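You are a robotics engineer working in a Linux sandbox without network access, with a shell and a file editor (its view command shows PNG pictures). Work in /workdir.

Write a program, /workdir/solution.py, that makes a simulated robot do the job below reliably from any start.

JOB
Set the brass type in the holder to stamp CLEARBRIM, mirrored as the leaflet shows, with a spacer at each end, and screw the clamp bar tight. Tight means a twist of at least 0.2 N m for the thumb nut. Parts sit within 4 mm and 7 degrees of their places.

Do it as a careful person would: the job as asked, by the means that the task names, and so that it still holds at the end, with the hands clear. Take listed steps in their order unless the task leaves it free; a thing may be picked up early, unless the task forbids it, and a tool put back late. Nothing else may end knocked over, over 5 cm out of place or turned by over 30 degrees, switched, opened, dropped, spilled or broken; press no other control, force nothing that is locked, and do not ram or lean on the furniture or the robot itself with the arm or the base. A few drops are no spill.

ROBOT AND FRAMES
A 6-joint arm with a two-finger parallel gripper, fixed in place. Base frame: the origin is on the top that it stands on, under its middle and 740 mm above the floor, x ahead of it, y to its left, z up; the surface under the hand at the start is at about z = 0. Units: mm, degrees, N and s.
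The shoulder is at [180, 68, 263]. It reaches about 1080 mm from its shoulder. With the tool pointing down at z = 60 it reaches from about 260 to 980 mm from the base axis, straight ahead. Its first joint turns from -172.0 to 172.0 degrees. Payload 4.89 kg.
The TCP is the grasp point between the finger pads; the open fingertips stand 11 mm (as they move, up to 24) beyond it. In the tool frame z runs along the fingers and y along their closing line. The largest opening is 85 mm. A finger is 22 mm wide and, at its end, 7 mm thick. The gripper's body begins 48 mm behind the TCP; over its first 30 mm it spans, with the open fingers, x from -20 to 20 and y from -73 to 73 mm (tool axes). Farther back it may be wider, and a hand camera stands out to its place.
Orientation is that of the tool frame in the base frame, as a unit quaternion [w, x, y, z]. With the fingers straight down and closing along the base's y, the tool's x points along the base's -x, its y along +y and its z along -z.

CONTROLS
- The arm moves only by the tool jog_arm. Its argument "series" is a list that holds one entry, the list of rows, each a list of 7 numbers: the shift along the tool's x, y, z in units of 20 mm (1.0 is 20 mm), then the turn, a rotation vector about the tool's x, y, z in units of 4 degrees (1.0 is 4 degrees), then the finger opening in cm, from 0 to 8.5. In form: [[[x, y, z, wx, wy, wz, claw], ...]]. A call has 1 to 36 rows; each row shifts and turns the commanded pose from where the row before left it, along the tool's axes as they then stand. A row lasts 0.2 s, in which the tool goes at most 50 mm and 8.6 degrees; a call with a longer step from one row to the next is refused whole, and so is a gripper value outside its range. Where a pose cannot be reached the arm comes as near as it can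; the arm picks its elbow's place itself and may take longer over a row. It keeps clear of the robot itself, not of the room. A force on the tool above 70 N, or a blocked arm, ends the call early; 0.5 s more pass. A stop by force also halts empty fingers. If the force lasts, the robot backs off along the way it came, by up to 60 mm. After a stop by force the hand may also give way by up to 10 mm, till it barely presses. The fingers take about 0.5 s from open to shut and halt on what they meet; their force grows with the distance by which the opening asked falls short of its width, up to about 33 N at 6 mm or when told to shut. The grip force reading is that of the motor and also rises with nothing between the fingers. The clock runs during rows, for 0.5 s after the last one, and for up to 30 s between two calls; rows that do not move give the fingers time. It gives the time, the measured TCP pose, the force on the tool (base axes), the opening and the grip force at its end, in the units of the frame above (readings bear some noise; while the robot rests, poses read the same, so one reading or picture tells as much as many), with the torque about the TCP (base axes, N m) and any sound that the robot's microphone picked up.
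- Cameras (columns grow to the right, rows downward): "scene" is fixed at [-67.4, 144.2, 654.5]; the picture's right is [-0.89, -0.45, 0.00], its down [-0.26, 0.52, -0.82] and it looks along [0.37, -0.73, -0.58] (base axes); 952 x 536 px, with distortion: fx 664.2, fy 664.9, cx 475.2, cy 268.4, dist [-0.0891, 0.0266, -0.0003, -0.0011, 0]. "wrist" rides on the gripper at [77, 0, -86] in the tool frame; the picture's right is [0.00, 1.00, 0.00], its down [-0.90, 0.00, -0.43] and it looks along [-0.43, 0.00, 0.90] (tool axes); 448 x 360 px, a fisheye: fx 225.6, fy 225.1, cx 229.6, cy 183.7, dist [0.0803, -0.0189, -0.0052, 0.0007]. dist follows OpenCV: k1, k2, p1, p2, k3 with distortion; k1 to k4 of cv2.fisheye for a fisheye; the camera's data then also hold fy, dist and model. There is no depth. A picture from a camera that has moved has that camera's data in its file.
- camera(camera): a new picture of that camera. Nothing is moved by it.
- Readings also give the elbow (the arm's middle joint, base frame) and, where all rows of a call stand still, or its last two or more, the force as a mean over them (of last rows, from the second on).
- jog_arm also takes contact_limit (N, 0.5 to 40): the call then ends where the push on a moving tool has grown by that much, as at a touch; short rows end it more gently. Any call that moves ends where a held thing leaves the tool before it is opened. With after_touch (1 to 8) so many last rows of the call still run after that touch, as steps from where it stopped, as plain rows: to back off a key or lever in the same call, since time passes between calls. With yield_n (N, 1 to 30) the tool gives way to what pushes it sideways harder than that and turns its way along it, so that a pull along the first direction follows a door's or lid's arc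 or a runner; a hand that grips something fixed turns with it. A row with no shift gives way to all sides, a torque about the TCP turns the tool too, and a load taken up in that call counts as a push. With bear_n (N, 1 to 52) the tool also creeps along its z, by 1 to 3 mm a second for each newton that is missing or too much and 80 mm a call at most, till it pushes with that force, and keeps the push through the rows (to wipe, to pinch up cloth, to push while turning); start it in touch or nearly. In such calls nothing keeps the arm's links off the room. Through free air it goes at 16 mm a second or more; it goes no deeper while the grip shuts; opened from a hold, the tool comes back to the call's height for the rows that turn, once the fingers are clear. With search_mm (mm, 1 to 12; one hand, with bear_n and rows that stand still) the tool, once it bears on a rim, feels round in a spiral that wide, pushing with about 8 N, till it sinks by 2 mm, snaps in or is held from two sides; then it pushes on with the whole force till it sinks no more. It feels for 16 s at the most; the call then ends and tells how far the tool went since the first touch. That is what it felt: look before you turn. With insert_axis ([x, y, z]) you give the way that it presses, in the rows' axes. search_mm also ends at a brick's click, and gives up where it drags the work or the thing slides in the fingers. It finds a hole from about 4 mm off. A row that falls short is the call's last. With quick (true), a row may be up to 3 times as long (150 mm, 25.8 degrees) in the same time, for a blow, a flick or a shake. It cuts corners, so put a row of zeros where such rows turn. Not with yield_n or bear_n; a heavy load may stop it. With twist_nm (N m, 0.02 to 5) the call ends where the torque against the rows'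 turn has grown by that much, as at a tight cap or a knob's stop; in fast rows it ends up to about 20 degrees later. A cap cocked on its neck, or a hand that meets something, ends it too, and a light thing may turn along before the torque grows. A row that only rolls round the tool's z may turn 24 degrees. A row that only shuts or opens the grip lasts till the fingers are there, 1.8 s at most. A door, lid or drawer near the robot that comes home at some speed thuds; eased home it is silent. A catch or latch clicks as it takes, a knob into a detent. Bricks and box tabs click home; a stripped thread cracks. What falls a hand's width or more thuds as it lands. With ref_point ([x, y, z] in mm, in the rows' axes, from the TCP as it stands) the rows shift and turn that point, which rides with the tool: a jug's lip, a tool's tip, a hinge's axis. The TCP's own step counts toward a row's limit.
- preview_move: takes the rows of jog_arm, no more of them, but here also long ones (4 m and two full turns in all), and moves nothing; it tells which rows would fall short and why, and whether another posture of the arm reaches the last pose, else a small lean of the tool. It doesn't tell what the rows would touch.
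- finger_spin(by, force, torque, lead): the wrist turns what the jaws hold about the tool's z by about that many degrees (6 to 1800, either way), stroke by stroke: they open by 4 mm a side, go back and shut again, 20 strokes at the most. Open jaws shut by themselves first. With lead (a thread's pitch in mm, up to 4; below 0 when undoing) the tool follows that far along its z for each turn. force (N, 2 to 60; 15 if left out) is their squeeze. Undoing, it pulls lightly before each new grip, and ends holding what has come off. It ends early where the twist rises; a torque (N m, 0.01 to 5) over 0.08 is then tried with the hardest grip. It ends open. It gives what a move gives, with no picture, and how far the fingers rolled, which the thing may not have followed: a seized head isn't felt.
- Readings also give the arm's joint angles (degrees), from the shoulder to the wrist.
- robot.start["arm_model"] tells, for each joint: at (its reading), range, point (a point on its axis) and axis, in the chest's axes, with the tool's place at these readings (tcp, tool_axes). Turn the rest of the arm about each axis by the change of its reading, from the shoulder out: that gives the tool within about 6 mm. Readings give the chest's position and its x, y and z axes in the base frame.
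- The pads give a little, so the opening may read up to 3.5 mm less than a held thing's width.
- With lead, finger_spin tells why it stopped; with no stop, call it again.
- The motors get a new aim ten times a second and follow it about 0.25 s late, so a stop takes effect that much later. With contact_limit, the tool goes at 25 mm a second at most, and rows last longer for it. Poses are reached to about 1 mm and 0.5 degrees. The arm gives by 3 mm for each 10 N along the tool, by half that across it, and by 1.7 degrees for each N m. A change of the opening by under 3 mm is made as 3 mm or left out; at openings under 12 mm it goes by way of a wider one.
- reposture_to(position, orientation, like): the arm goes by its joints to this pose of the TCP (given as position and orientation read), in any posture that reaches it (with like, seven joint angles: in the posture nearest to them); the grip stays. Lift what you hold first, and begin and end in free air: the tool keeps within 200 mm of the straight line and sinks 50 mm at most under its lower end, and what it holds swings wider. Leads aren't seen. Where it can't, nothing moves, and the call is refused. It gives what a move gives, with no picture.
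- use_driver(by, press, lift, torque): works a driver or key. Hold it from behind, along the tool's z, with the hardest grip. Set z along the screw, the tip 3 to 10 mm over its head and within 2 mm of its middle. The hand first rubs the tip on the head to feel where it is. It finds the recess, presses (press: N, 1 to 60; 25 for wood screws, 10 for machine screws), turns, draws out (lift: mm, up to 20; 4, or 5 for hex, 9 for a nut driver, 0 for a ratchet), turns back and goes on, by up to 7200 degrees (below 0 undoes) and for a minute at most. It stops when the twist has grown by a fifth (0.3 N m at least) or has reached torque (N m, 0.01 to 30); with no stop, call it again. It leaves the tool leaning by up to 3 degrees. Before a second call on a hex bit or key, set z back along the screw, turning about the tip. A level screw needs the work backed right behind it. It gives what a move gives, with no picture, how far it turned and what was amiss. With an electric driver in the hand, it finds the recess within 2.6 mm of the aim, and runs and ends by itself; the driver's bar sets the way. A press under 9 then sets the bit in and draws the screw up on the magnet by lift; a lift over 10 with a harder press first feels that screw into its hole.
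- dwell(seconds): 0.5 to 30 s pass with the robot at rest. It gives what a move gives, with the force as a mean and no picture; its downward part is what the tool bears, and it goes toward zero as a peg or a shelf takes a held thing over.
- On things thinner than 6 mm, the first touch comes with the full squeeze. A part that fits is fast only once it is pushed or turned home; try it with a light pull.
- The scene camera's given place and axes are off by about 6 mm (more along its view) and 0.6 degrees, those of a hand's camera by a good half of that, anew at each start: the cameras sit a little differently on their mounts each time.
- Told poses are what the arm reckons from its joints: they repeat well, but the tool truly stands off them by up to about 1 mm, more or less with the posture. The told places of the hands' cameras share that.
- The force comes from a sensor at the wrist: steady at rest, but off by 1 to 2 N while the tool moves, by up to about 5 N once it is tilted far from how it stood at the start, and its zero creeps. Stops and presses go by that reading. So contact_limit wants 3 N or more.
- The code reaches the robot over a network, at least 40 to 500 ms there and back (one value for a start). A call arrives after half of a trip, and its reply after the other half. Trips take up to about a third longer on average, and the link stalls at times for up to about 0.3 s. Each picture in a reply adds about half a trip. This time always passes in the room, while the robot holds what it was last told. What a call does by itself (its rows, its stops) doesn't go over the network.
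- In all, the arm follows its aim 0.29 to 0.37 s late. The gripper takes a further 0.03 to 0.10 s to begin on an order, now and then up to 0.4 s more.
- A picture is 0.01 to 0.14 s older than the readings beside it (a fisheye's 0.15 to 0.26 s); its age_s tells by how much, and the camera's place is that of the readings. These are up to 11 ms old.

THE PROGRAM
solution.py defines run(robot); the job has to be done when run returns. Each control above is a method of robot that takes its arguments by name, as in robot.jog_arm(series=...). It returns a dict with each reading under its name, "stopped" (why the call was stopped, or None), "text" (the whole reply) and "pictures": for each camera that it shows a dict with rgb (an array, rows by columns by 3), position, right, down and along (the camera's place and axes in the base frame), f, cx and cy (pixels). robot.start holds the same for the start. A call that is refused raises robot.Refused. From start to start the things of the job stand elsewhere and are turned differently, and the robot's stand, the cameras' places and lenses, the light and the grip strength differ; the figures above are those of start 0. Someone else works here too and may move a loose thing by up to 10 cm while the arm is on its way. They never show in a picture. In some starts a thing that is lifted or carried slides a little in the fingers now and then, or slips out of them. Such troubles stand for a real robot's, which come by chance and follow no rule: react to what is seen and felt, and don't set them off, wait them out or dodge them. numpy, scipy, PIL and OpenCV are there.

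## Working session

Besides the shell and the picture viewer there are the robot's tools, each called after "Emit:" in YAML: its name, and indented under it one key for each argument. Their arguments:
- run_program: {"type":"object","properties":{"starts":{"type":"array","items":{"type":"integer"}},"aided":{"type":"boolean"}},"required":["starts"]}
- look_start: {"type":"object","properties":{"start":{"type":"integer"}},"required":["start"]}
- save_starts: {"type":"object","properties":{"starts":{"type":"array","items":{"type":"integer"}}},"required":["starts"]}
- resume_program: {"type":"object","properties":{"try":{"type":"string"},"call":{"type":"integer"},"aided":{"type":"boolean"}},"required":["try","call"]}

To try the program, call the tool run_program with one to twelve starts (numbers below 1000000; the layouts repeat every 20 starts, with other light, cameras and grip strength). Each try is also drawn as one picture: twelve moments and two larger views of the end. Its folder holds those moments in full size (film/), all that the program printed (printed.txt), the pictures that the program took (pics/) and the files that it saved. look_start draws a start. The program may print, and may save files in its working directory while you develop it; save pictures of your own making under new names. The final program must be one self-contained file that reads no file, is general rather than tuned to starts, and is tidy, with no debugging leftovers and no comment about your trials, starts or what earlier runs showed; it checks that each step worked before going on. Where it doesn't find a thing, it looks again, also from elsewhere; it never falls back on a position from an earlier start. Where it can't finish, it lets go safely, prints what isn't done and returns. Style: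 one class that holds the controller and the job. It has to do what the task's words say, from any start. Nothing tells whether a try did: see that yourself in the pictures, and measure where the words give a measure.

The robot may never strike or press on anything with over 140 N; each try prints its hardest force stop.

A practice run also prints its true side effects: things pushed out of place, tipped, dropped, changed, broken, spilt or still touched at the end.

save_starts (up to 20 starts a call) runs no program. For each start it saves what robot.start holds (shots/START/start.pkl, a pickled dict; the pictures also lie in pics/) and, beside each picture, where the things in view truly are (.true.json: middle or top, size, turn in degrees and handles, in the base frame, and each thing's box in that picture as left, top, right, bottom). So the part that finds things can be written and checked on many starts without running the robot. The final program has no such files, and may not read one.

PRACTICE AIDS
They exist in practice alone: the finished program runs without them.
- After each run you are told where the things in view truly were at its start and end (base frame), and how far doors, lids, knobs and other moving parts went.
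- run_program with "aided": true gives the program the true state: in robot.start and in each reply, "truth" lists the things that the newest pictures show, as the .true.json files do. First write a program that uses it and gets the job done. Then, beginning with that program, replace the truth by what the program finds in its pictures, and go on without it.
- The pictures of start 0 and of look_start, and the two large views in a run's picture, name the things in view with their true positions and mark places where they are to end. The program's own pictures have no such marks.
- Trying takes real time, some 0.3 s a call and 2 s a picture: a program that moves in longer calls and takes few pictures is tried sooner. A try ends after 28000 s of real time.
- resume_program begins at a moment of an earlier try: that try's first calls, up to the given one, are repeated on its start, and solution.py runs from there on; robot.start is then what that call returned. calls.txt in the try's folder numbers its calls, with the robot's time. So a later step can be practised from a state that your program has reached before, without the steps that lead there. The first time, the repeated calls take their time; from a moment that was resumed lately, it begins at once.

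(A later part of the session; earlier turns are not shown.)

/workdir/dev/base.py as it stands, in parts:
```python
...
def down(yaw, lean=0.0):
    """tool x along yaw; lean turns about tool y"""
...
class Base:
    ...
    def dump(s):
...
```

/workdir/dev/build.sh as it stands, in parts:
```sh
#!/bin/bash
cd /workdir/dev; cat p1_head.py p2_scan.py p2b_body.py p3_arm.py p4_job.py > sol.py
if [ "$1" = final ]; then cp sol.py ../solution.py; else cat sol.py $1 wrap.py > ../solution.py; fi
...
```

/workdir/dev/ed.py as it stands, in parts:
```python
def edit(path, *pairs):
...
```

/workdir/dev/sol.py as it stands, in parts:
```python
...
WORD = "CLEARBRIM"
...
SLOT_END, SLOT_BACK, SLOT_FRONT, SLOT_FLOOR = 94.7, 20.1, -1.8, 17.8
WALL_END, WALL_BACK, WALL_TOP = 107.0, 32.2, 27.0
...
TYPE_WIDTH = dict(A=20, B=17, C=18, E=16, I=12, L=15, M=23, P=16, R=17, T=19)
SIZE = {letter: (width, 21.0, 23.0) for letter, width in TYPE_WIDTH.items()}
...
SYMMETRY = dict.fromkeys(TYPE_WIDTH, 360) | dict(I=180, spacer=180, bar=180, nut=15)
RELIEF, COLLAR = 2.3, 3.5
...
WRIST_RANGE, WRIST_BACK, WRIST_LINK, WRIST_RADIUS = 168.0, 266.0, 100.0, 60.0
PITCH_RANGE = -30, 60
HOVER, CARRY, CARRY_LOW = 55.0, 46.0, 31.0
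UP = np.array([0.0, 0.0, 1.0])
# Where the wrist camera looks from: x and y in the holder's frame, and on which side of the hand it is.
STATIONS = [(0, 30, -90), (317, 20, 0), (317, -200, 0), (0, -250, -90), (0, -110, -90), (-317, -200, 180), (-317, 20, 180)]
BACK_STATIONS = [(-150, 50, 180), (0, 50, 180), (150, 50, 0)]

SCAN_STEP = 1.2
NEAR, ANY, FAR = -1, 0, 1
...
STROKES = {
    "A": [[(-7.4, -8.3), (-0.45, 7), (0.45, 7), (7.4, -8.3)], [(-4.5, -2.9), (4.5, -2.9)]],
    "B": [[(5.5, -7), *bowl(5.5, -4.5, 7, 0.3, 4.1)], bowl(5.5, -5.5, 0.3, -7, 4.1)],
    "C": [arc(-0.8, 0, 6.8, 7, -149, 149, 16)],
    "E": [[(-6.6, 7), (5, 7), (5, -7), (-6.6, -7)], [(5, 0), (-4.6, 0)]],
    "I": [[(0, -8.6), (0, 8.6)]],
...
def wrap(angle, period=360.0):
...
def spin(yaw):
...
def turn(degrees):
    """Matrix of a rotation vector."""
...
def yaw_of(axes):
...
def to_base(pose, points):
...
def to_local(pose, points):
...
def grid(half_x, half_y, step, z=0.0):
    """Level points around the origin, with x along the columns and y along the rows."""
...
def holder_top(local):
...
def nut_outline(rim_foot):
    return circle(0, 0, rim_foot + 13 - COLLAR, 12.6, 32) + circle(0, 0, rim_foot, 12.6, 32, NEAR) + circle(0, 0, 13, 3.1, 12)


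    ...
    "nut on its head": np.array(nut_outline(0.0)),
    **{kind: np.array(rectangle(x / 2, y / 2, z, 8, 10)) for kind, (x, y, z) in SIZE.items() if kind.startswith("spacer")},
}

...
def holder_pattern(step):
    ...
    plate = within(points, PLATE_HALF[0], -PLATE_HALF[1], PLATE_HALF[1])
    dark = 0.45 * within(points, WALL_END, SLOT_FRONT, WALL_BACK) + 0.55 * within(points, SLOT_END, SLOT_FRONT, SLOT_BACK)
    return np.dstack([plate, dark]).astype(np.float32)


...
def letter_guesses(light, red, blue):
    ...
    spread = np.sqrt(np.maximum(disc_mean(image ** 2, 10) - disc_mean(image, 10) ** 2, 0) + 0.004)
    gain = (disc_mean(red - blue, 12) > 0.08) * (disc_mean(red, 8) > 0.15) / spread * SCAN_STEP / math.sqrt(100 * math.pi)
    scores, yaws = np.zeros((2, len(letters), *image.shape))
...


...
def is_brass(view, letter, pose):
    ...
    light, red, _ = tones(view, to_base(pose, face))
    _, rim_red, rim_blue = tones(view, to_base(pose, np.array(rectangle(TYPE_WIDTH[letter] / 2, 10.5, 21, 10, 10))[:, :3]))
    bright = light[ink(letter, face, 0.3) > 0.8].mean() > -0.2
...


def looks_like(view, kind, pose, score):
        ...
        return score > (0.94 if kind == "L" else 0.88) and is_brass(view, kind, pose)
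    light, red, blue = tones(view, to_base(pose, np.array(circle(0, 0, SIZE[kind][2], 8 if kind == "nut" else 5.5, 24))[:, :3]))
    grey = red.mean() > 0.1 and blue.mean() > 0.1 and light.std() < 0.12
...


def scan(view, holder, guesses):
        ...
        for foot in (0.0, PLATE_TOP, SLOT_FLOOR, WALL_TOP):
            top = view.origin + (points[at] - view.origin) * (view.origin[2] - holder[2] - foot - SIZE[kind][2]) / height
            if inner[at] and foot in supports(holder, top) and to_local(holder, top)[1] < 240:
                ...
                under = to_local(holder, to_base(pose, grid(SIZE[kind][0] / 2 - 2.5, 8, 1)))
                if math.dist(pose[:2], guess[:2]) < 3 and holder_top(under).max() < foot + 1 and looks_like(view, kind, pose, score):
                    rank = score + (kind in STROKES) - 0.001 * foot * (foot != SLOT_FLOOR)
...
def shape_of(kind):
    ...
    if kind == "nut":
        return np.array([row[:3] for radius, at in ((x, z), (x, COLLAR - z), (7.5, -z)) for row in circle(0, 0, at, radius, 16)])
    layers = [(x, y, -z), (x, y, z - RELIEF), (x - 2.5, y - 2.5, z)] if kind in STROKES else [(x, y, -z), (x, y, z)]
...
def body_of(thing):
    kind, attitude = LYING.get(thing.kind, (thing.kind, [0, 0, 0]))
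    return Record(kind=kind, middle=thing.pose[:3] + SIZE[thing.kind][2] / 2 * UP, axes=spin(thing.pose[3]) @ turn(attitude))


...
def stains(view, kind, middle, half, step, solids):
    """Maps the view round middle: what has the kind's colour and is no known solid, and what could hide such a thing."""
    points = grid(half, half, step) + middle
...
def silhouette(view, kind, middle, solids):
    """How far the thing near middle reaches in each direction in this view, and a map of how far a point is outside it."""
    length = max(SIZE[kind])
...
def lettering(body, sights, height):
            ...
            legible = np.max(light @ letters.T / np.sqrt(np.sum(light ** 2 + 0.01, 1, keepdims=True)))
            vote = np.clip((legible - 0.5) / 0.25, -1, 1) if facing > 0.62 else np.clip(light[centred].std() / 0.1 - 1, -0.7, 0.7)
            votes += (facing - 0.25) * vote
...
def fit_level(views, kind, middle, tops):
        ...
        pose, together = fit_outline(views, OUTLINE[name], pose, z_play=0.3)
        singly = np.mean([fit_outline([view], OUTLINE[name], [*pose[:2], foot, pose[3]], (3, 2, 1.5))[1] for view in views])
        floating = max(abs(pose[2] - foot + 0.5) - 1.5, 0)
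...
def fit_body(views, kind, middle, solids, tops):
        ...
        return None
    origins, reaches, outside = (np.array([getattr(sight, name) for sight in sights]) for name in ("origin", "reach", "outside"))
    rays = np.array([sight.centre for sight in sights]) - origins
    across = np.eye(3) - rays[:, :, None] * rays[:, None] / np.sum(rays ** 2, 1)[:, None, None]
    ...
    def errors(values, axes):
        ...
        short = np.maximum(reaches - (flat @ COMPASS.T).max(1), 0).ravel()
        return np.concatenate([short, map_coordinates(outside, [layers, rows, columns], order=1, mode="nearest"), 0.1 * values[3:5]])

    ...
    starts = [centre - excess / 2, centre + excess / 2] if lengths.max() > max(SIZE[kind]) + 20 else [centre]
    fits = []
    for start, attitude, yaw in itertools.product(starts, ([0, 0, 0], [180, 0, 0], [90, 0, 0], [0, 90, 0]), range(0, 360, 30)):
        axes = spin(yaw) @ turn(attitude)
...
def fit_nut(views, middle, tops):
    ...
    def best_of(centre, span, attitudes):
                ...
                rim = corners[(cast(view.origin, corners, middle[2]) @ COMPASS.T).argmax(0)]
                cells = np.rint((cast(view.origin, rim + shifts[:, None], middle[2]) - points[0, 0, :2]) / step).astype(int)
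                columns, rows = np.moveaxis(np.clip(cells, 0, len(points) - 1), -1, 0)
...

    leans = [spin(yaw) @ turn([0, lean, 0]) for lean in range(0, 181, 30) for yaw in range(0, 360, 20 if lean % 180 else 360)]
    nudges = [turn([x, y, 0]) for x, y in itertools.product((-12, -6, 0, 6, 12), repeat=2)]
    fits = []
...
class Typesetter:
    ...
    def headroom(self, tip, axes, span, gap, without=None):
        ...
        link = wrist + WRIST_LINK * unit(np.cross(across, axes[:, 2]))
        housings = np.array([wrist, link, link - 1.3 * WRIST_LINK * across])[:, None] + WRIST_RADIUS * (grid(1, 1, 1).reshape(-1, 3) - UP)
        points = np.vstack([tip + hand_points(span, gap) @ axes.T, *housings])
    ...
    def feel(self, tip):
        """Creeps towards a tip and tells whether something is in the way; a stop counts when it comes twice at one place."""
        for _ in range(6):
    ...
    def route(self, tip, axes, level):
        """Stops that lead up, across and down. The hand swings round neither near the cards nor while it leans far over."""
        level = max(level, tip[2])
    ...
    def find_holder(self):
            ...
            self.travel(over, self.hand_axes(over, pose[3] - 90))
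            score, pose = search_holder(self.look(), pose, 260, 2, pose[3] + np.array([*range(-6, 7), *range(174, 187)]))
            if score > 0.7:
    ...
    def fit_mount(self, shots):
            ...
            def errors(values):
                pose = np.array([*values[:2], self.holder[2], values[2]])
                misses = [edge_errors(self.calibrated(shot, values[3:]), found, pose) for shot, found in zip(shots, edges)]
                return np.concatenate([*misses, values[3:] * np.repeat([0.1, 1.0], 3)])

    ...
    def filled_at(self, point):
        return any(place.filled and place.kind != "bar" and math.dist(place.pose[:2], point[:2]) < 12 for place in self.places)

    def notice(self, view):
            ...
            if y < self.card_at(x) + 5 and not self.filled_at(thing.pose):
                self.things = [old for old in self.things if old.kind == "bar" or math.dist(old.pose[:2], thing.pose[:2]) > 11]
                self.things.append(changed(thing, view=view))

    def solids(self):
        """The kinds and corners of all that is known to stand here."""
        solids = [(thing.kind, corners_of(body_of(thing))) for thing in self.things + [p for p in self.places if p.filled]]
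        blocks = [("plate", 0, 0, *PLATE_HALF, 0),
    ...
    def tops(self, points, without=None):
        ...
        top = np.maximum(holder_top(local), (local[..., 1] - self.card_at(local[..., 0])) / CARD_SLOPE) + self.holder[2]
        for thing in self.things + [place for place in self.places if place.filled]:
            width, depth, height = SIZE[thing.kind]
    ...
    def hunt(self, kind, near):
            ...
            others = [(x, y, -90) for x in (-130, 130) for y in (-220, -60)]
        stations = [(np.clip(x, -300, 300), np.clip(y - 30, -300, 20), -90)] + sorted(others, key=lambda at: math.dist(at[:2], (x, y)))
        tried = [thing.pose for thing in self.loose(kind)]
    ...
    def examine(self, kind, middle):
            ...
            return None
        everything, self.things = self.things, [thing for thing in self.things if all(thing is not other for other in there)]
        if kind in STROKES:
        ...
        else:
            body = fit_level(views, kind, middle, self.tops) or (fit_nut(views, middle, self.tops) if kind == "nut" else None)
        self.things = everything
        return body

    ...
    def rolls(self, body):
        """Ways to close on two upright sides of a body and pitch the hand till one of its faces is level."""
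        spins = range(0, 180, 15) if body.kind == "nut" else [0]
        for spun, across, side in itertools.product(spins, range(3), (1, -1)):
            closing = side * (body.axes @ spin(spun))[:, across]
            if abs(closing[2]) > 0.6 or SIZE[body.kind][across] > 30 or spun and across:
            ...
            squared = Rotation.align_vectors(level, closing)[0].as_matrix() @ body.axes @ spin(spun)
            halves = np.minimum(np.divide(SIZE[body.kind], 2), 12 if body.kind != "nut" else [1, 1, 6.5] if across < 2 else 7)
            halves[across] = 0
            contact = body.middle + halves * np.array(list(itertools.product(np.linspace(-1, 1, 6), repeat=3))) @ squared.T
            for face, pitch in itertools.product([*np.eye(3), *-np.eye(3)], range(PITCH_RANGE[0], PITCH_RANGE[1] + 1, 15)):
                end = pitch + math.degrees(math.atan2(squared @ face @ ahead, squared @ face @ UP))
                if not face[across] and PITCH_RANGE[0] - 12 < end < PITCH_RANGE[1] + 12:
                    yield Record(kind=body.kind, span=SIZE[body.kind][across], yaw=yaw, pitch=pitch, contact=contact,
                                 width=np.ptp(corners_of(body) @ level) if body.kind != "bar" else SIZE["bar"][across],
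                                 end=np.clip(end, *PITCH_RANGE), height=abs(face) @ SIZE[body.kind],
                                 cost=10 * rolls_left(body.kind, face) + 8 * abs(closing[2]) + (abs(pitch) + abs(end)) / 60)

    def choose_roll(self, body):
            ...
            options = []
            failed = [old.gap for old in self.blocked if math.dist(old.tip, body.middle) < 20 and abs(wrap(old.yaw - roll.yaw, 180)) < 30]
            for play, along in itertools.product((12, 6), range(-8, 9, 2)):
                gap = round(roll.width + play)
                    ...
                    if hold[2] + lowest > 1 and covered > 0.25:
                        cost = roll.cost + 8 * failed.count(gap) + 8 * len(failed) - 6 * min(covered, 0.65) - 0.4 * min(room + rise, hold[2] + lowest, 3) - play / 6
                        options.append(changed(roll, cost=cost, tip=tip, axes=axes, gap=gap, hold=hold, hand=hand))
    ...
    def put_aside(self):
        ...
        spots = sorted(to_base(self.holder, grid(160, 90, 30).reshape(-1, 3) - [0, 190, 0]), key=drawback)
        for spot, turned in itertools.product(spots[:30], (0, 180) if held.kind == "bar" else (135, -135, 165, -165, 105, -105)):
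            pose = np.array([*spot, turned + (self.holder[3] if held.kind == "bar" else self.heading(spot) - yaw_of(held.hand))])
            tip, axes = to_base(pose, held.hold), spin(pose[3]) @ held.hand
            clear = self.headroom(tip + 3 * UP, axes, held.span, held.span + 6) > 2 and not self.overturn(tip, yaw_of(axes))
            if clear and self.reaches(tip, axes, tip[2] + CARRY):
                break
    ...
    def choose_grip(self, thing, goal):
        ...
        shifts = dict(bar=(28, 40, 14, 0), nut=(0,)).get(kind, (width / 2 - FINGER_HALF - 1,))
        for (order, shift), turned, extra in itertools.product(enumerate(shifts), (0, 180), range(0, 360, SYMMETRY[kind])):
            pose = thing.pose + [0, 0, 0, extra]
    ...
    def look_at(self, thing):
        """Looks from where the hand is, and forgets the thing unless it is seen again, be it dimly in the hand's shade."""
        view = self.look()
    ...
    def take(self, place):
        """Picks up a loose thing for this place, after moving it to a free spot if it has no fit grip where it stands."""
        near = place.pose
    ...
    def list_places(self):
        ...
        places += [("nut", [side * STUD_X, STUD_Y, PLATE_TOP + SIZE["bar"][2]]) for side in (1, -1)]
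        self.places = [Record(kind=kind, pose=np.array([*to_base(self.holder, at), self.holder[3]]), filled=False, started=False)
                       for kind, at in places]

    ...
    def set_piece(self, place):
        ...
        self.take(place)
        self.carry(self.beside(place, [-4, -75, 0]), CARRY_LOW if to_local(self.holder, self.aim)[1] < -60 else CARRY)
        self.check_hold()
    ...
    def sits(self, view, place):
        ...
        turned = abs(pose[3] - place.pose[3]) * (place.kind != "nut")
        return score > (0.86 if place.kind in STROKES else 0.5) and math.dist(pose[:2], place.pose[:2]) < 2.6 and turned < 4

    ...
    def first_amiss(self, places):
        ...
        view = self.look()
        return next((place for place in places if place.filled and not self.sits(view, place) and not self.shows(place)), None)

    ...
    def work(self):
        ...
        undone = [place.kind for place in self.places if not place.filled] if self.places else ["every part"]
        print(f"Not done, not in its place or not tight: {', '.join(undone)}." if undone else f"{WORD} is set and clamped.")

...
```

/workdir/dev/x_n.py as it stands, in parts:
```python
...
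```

```bash
cd /workdir/dev; cp sol.py sol_before.py; cat > tidy1.py <<'E'
from ed import edit
edit('p1_head.py',
('''STATIONS = [(0, 30, -90), (317, 20, 0), (317, -200, 0), (0, -250, -90), (0, -110, -90), (-317, -200, 180), (-317, 20, 180)]''',
'''STATIONS = [(0, 30, -90), (317, 20, 0), (317, -200, 0), (0, -250, -90), (0, -110, -90),
            (-317, -200, 180), (-317, 20, 180)]'''),
('''    return circle(0, 0, rim_foot + 13 - COLLAR, 12.6, 32) + circle(0, 0, rim_foot, 12.6, 32, NEAR) + circle(0, 0, 13, 3.1, 12)''',
'''    return (circle(0, 0, rim_foot + 13 - COLLAR, 12.6, 32) + circle(0, 0, rim_foot, 12.6, 32, NEAR)
            + circle(0, 0, 13, 3.1, 12))'''),
('''    **{kind: np.array(rectangle(x / 2, y / 2, z, 8, 10)) for kind, (x, y, z) in SIZE.items() if kind.startswith("spacer")},''',
'''    **{kind: np.array(rectangle(x / 2, y / 2, z, 8, 10))
       for kind, (x, y, z) in SIZE.items() if kind.startswith("spacer")},'''),
('''    dark = 0.45 * within(points, WALL_END, SLOT_FRONT, WALL_BACK) + 0.55 * within(points, SLOT_END, SLOT_FRONT, SLOT_BACK)''',
'''    dark = (0.45 * within(points, WALL_END, SLOT_FRONT, WALL_BACK)
            + 0.55 * within(points, SLOT_END, SLOT_FRONT, SLOT_BACK))'''),
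)
edit('p2_scan.py',
('''    gain = (disc_mean(red - blue, 12) > 0.08) * (disc_mean(red, 8) > 0.15) / spread * SCAN_STEP / math.sqrt(100 * math.pi)''',
'''    brass = (disc_mean(red - blue, 12) > 0.08) * (disc_mean(red, 8) > 0.15)
    gain = brass / spread * SCAN_STEP / math.sqrt(100 * math.pi)'''),
('''    _, rim_red, rim_blue = tones(view, to_base(pose, np.array(rectangle(TYPE_WIDTH[letter] / 2, 10.5, 21, 10, 10))[:, :3]))''',
'''    rim = np.array(rectangle(TYPE_WIDTH[letter] / 2, 10.5, 21, 10, 10))[:, :3]
    _, rim_red, rim_blue = tones(view, to_base(pose, rim))'''),
('''    light, red, blue = tones(view, to_base(pose, np.array(circle(0, 0, SIZE[kind][2], 8 if kind == "nut" else 5.5, 24))[:, :3]))''',
'''    ring = np.array(circle(0, 0, SIZE[kind][2], 8 if kind == "nut" else 5.5, 24))[:, :3]
    light, red, blue = tones(view, to_base(pose, ring))'''),
('''            top = view.origin + (points[at] - view.origin) * (view.origin[2] - holder[2] - foot - SIZE[kind][2]) / height''',
'''            below = view.origin[2] - holder[2] - foot - SIZE[kind][2]
            top = view.origin + (points[at] - view.origin) * below / height'''),
('''                if math.dist(pose[:2], guess[:2]) < 3 and holder_top(under).max() < foot + 1 and looks_like(view, kind, pose, score):''',
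'''                if (math.dist(pose[:2], guess[:2]) < 3 and holder_top(under).max() < foot + 1
                        and looks_like(view, kind, pose, score)):'''),
)
edit('p2b_body.py',
('''        return np.array([row[:3] for radius, at in ((x, z), (x, COLLAR - z), (7.5, -z)) for row in circle(0, 0, at, radius, 16)])''',
'''        rings = (x, z), (x, COLLAR - z), (7.5, -z)
        return np.array([row[:3] for radius, at in rings for row in circle(0, 0, at, radius, 16)])'''),
('''    return Record(kind=kind, middle=thing.pose[:3] + SIZE[thing.kind][2] / 2 * UP, axes=spin(thing.pose[3]) @ turn(attitude))''',
'''    return Record(kind=kind, middle=thing.pose[:3] + SIZE[thing.kind][2] / 2 * UP,
                  axes=spin(thing.pose[3]) @ turn(attitude))'''),
('''"""Maps the view round middle: what has the kind's colour and is no known solid, and what could hide such a thing."""''',
'''"""Maps the view round middle: what has the kind's colour and is no known solid, and what could hide it."""'''),
('''"""How far the thing near middle reaches in each direction in this view, and a map of how far a point is outside it."""''',
'''"""How far the thing near middle reaches each way in this view, and a map of how far a point is outside it."""'''),
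('''            vote = np.clip((legible - 0.5) / 0.25, -1, 1) if facing > 0.62 else np.clip(light[centred].std() / 0.1 - 1, -0.7, 0.7)''',
'''            if facing > 0.62:
                vote = np.clip((legible - 0.5) / 0.25, -1, 1)
            else:
                vote = np.clip(light[centred].std() / 0.1 - 1, -0.7, 0.7)'''),
('''        singly = np.mean([fit_outline([view], OUTLINE[name], [*pose[:2], foot, pose[3]], (3, 2, 1.5))[1] for view in views])''',
'''        resting = [*pose[:2], foot, pose[3]]
        singly = np.mean([fit_outline([view], OUTLINE[name], resting, (3, 2, 1.5))[1] for view in views])'''),
('''    origins, reaches, outside = (np.array([getattr(sight, name) for sight in sights]) for name in ("origin", "reach", "outside"))''',
'''    origins, reaches, outside = (np.array([getattr(sight, name) for sight in sights])
                                 for name in ("origin", "reach", "outside"))'''),
('''        return np.concatenate([short, map_coordinates(outside, [layers, rows, columns], order=1, mode="nearest"), 0.1 * values[3:5]])''',
'''        beyond = map_coordinates(outside, [layers, rows, columns], order=1, mode="nearest")
        return np.concatenate([short, beyond, 0.1 * values[3:5]])'''),
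('''    fits = []
    for start, attitude, yaw in itertools.product(starts, ([0, 0, 0], [180, 0, 0], [90, 0, 0], [0, 90, 0]), range(0, 360, 30)):''',
'''    attitudes, fits = ([0, 0, 0], [180, 0, 0], [90, 0, 0], [0, 90, 0]), []
    for start, attitude, yaw in itertools.product(starts, attitudes, range(0, 360, 30)):'''),
('''                cells = np.rint((cast(view.origin, rim + shifts[:, None], middle[2]) - points[0, 0, :2]) / step).astype(int)''',
'''                flat = cast(view.origin, rim + shifts[:, None], middle[2])
                cells = np.rint((flat - points[0, 0, :2]) / step).astype(int)'''),
('''    leans = [spin(yaw) @ turn([0, lean, 0]) for lean in range(0, 181, 30) for yaw in range(0, 360, 20 if lean % 180 else 360)]''',
'''    leans = [spin(yaw) @ turn([0, lean, 0])
             for lean in range(0, 181, 30) for yaw in range(0, 360, 20 if lean % 180 else 360)]'''),
)
edit('p3_arm.py',
('''        housings = np.array([wrist, link, link - 1.3 * WRIST_LINK * across])[:, None] + WRIST_RADIUS * (grid(1, 1, 1).reshape(-1, 3) - UP)''',
'''        underside = WRIST_RADIUS * (grid(1, 1, 1).reshape(-1, 3) - UP)
        housings = np.array([wrist, link, link - 1.3 * WRIST_LINK * across])[:, None] + underside'''),
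('''"""Creeps towards a tip and tells whether something is in the way; a stop counts when it comes twice at one place."""''',
'''"""Creeps towards a tip and tells whether something is in the way, which takes two stops at one place."""'''),
('''"""Stops that lead up, across and down. The hand swings round neither near the cards nor while it leans far over."""''',
'''"""Stops that lead up, across and down. The hand swings round neither near the cards nor leaning far over."""'''),
('''            score, pose = search_holder(self.look(), pose, 260, 2, pose[3] + np.array([*range(-6, 7), *range(174, 187)]))''',
'''            yaws = pose[3] + np.array([*range(-6, 7), *range(174, 187)])
            score, pose = search_holder(self.look(), pose, 260, 2, yaws)'''),
('''                misses = [edge_errors(self.calibrated(shot, values[3:]), found, pose) for shot, found in zip(shots, edges)]''',
'''                misses = [edge_errors(self.calibrated(shot, values[3:]), found, pose)
                          for shot, found in zip(shots, edges)]'''),
('''        return any(place.filled and place.kind != "bar" and math.dist(place.pose[:2], point[:2]) < 12 for place in self.places)''',
'''        return any(place.filled and place.kind != "bar" and math.dist(place.pose[:2], point[:2]) < 12
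                   for place in self.places)'''),
('''                self.things = [old for old in self.things if old.kind == "bar" or math.dist(old.pose[:2], thing.pose[:2]) > 11]''',
'''                self.things = [old for old in self.things
                               if old.kind == "bar" or math.dist(old.pose[:2], thing.pose[:2]) > 11]'''),
('''    def solids(self):
        """The kinds and corners of all that is known to stand here."""
        solids = [(thing.kind, corners_of(body_of(thing))) for thing in self.things + [p for p in self.places if p.filled]]''',
'''    def parts(self):
        """The loose things and those already in their places."""
        return self.things + [place for place in self.places if place.filled]

    def solids(self):
        """The kinds and corners of all that is known to stand here."""
        solids = [(thing.kind, corners_of(body_of(thing))) for thing in self.parts()]'''),
('''        for thing in self.things + [place for place in self.places if place.filled]:''',
'''        for thing in self.parts():'''),
)
edit('p4_job.py',
('''        stations = [(np.clip(x, -300, 300), np.clip(y - 30, -300, 20), -90)] + sorted(others, key=lambda at: math.dist(at[:2], (x, y)))''',
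'''        others.sort(key=lambda at: math.dist(at[:2], (x, y)))
        stations = [(np.clip(x, -300, 300), np.clip(y - 30, -300, 20), -90), *others]'''),
('''        everything, self.things = self.things, [thing for thing in self.things if all(thing is not other for other in there)]''',
'''        everything = self.things
        self.things = [thing for thing in everything if all(thing is not other for other in there)]'''),
('''            body = fit_level(views, kind, middle, self.tops) or (fit_nut(views, middle, self.tops) if kind == "nut" else None)''',
'''            body = fit_level(views, kind, middle, self.tops)
            if body is None and kind == "nut":
                body = fit_nut(views, middle, self.tops)'''),
('''            halves = np.minimum(np.divide(SIZE[body.kind], 2), 12 if body.kind != "nut" else [1, 1, 6.5] if across < 2 else 7)
            halves[across] = 0
            contact = body.middle + halves * np.array(list(itertools.product(np.linspace(-1, 1, 6), repeat=3))) @ squared.T
            for face, pitch in itertools.product([*np.eye(3), *-np.eye(3)], range(PITCH_RANGE[0], PITCH_RANGE[1] + 1, 15)):''',
'''            touched = 12 if body.kind != "nut" else [1, 1, 6.5] if across < 2 else 7
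            halves = np.minimum(np.divide(SIZE[body.kind], 2), touched)
            halves[across] = 0
            contact = body.middle + halves * cube @ squared.T
            for face, pitch in itertools.product(faces, range(PITCH_RANGE[0], PITCH_RANGE[1] + 1, 15)):'''),
('''        spins = range(0, 180, 15) if body.kind == "nut" else [0]
''','''        spins = range(0, 180, 15) if body.kind == "nut" else [0]
        cube, faces = np.array(list(itertools.product(np.linspace(-1, 1, 6), repeat=3))), [*np.eye(3), *-np.eye(3)]
'''),
('''                    yield Record(kind=body.kind, span=SIZE[body.kind][across], yaw=yaw, pitch=pitch, contact=contact,
                                 width=np.ptp(corners_of(body) @ level) if body.kind != "bar" else SIZE["bar"][across],
                                 end=np.clip(end, *PITCH_RANGE), height=abs(face) @ SIZE[body.kind],
                                 cost=10 * rolls_left(body.kind, face) + 8 * abs(closing[2]) + (abs(pitch) + abs(end)) / 60)''',
'''                    cost = 10 * rolls_left(body.kind, face) + 8 * abs(closing[2]) + (abs(pitch) + abs(end)) / 60
                    yield Record(kind=body.kind, span=SIZE[body.kind][across], yaw=yaw, pitch=pitch, contact=contact,
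                                 width=np.ptp(corners_of(body) @ level) if body.kind != "bar" else SIZE["bar"][across],
                                 end=np.clip(end, *PITCH_RANGE), height=abs(face) @ SIZE[body.kind], cost=cost)'''),
('''            failed = [old.gap for old in self.blocked if math.dist(old.tip, body.middle) < 20 and abs(wrap(old.yaw - roll.yaw, 180)) < 30]''',
'''            failed = [old.gap for old in self.blocked
                      if math.dist(old.tip, body.middle) < 20 and abs(wrap(old.yaw - roll.yaw, 180)) < 30]'''),
('''                        cost = roll.cost + 8 * failed.count(gap) + 8 * len(failed) - 6 * min(covered, 0.65) - 0.4 * min(room + rise, hold[2] + lowest, 3) - play / 6''',
'''                        cost = (roll.cost + 8 * failed.count(gap) + 8 * len(failed) - 6 * min(covered, 0.65)
                                - 0.4 * min(room + rise, hold[2] + lowest, 3) - play / 6)'''),
('''        for spot, turned in itertools.product(spots[:30], (0, 180) if held.kind == "bar" else (135, -135, 165, -165, 105, -105)):
            pose = np.array([*spot, turned + (self.holder[3] if held.kind == "bar" else self.heading(spot) - yaw_of(held.hand))])
            tip, axes = to_base(pose, held.hold), spin(pose[3]) @ held.hand
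            clear = self.headroom(tip + 3 * UP, axes, held.span, held.span + 6) > 2 and not self.overturn(tip, yaw_of(axes))
            if clear and self.reaches(tip, axes, tip[2] + CARRY):''',
'''        turns = (0, 180) if held.kind == "bar" else (135, -135, 165, -165, 105, -105)
        for spot, turned in itertools.product(spots[:30], turns):
            yaw = self.holder[3] if held.kind == "bar" else self.heading(spot) - yaw_of(held.hand)
            pose = np.array([*spot, turned + yaw])
            tip, axes = to_base(pose, held.hold), spin(pose[3]) @ held.hand
            clear = self.headroom(tip + 3 * UP, axes, held.span, held.span + 6) > 2
            if clear and not self.overturn(tip, yaw_of(axes)) and self.reaches(tip, axes, tip[2] + CARRY):'''),
('''        for (order, shift), turned, extra in itertools.product(enumerate(shifts), (0, 180), range(0, 360, SYMMETRY[kind])):''',
'''        alike = range(0, 360, SYMMETRY[kind])
        for (order, shift), turned, extra in itertools.product(enumerate(shifts), (0, 180), alike):'''),
('''"""Looks from where the hand is, and forgets the thing unless it is seen again, be it dimly in the hand's shade."""''',
'''"""Looks from where the hand is; forgets the thing unless it is seen again, be it dimly in the hand's shade."""'''),
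('''"""Picks up a loose thing for this place, after moving it to a free spot if it has no fit grip where it stands."""''',
'''"""Picks up a loose thing for this place; one with no fit grip where it stands is first moved to a free spot."""'''),
('''        self.places = [Record(kind=kind, pose=np.array([*to_base(self.holder, at), self.holder[3]]), filled=False, started=False)
                       for kind, at in places]''',
'''        self.places = [Record(kind=kind, pose=np.array([*to_base(self.holder, at), self.holder[3]]),
                              filled=False, started=False) for kind, at in places]'''),
('''        self.carry(self.beside(place, [-4, -75, 0]), CARRY_LOW if to_local(self.holder, self.aim)[1] < -60 else CARRY)''',
'''        in_front = to_local(self.holder, self.aim)[1] < -60
        self.carry(self.beside(place, [-4, -75, 0]), CARRY_LOW if in_front else CARRY)'''),
('''        return score > (0.86 if place.kind in STROKES else 0.5) and math.dist(pose[:2], place.pose[:2]) < 2.6 and turned < 4''',
'''        recognised = score > (0.86 if place.kind in STROKES else 0.5)
        return recognised and math.dist(pose[:2], place.pose[:2]) < 2.6 and turned < 4'''),
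('''        return next((place for place in places if place.filled and not self.sits(view, place) and not self.shows(place)), None)''',
'''        doubtful = (place for place in places if place.filled and not self.sits(view, place))
        return next((place for place in doubtful if not self.shows(place)), None)'''),
('''        print(f"Not done, not in its place or not tight: {', '.join(undone)}." if undone else f"{WORD} is set and clamped.")''',
'''        if undone:
            print(f"Not done. Not in its place or not tight: {', '.join(undone)}.")
        else:
            print(f"{WORD} is set and clamped.")'''),
)
E
python3 tidy1.py; ./build.sh x_n.py; awk 'length>120 {print NR": "length": "$0}' sol.py; wc sol.py
```

```text
1485: 121:         """Brings a type or spacer into the slot from the front and slides it against the back wall and its neighbour."""
 1694 10391 85951 sol.py
```

```bash
cd /workdir/dev; python3 - <<'E'
from ed import edit
edit('p4_job.py',('''"""Brings a type or spacer into the slot from the front and slides it against the back wall and its neighbour."""''','''"""Brings a type or spacer into the slot from the front and slides it to the back wall and its neighbour."""'''))
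E
./build.sh final; mkdir -p bak4; cp p1_head.py p2_scan.py p2b_body.py p3_arm.py p4_job.py sol.py bak4/; python3 - <<'E'
import ast
def fs(p):
    t=ast.parse(open(p).read()); d={}
    for n in ast.walk(t):
        if isinstance(n,ast.FunctionDef):
            b=n.body[1:] if ast.get_docstring(n) else n.body
            d.setdefault(n.name,[]).append(''.join(ast.dump(x) for x in b))
    return d
a,b=fs('/workdir/dev/sol_before.py'),fs('/workdir/solution.py')
print([k for k in b if a.get(k)!=b[k]])
E
cmp sol.py ../solution.py && tail -22 ../solution.py
```

```text
['letter_guesses', 'is_brass', 'looks_like', 'scan', 'shape_of', 'lettering', 'fit_level', 'fit_body', 'fit_nut', 'errors', 'best_of', 'headroom', 'find_holder', 'parts', 'solids', 'tops', 'hunt', 'examine', 'rolls', 'put_aside', 'choose_grip', 'set_piece', 'sits', 'first_amiss', 'work']
            step()
        except (RuntimeError, ValueError, self.robot.Refused) as error:
            print(f"Mishap: {error}")
            return False
        return True

    def work(self):
        """Does the job; after a mishap, frees the hand and goes on from how things stand."""
        for _ in range(MISHAPS):
            if self.succeeds(self.let_go) and self.succeeds(self.advance):
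                break
        else:
            self.succeeds(self.let_go)
        undone = [place.kind for place in self.places if not place.filled] if self.places else ["every part"]
        if undone:
            print(f"Not done. Not in its place or not tight: {', '.join(undone)}.")
        else:
            print(f"{WORD} is set and clamped.")


def run(robot):
    Typesetter(robot).work()
```

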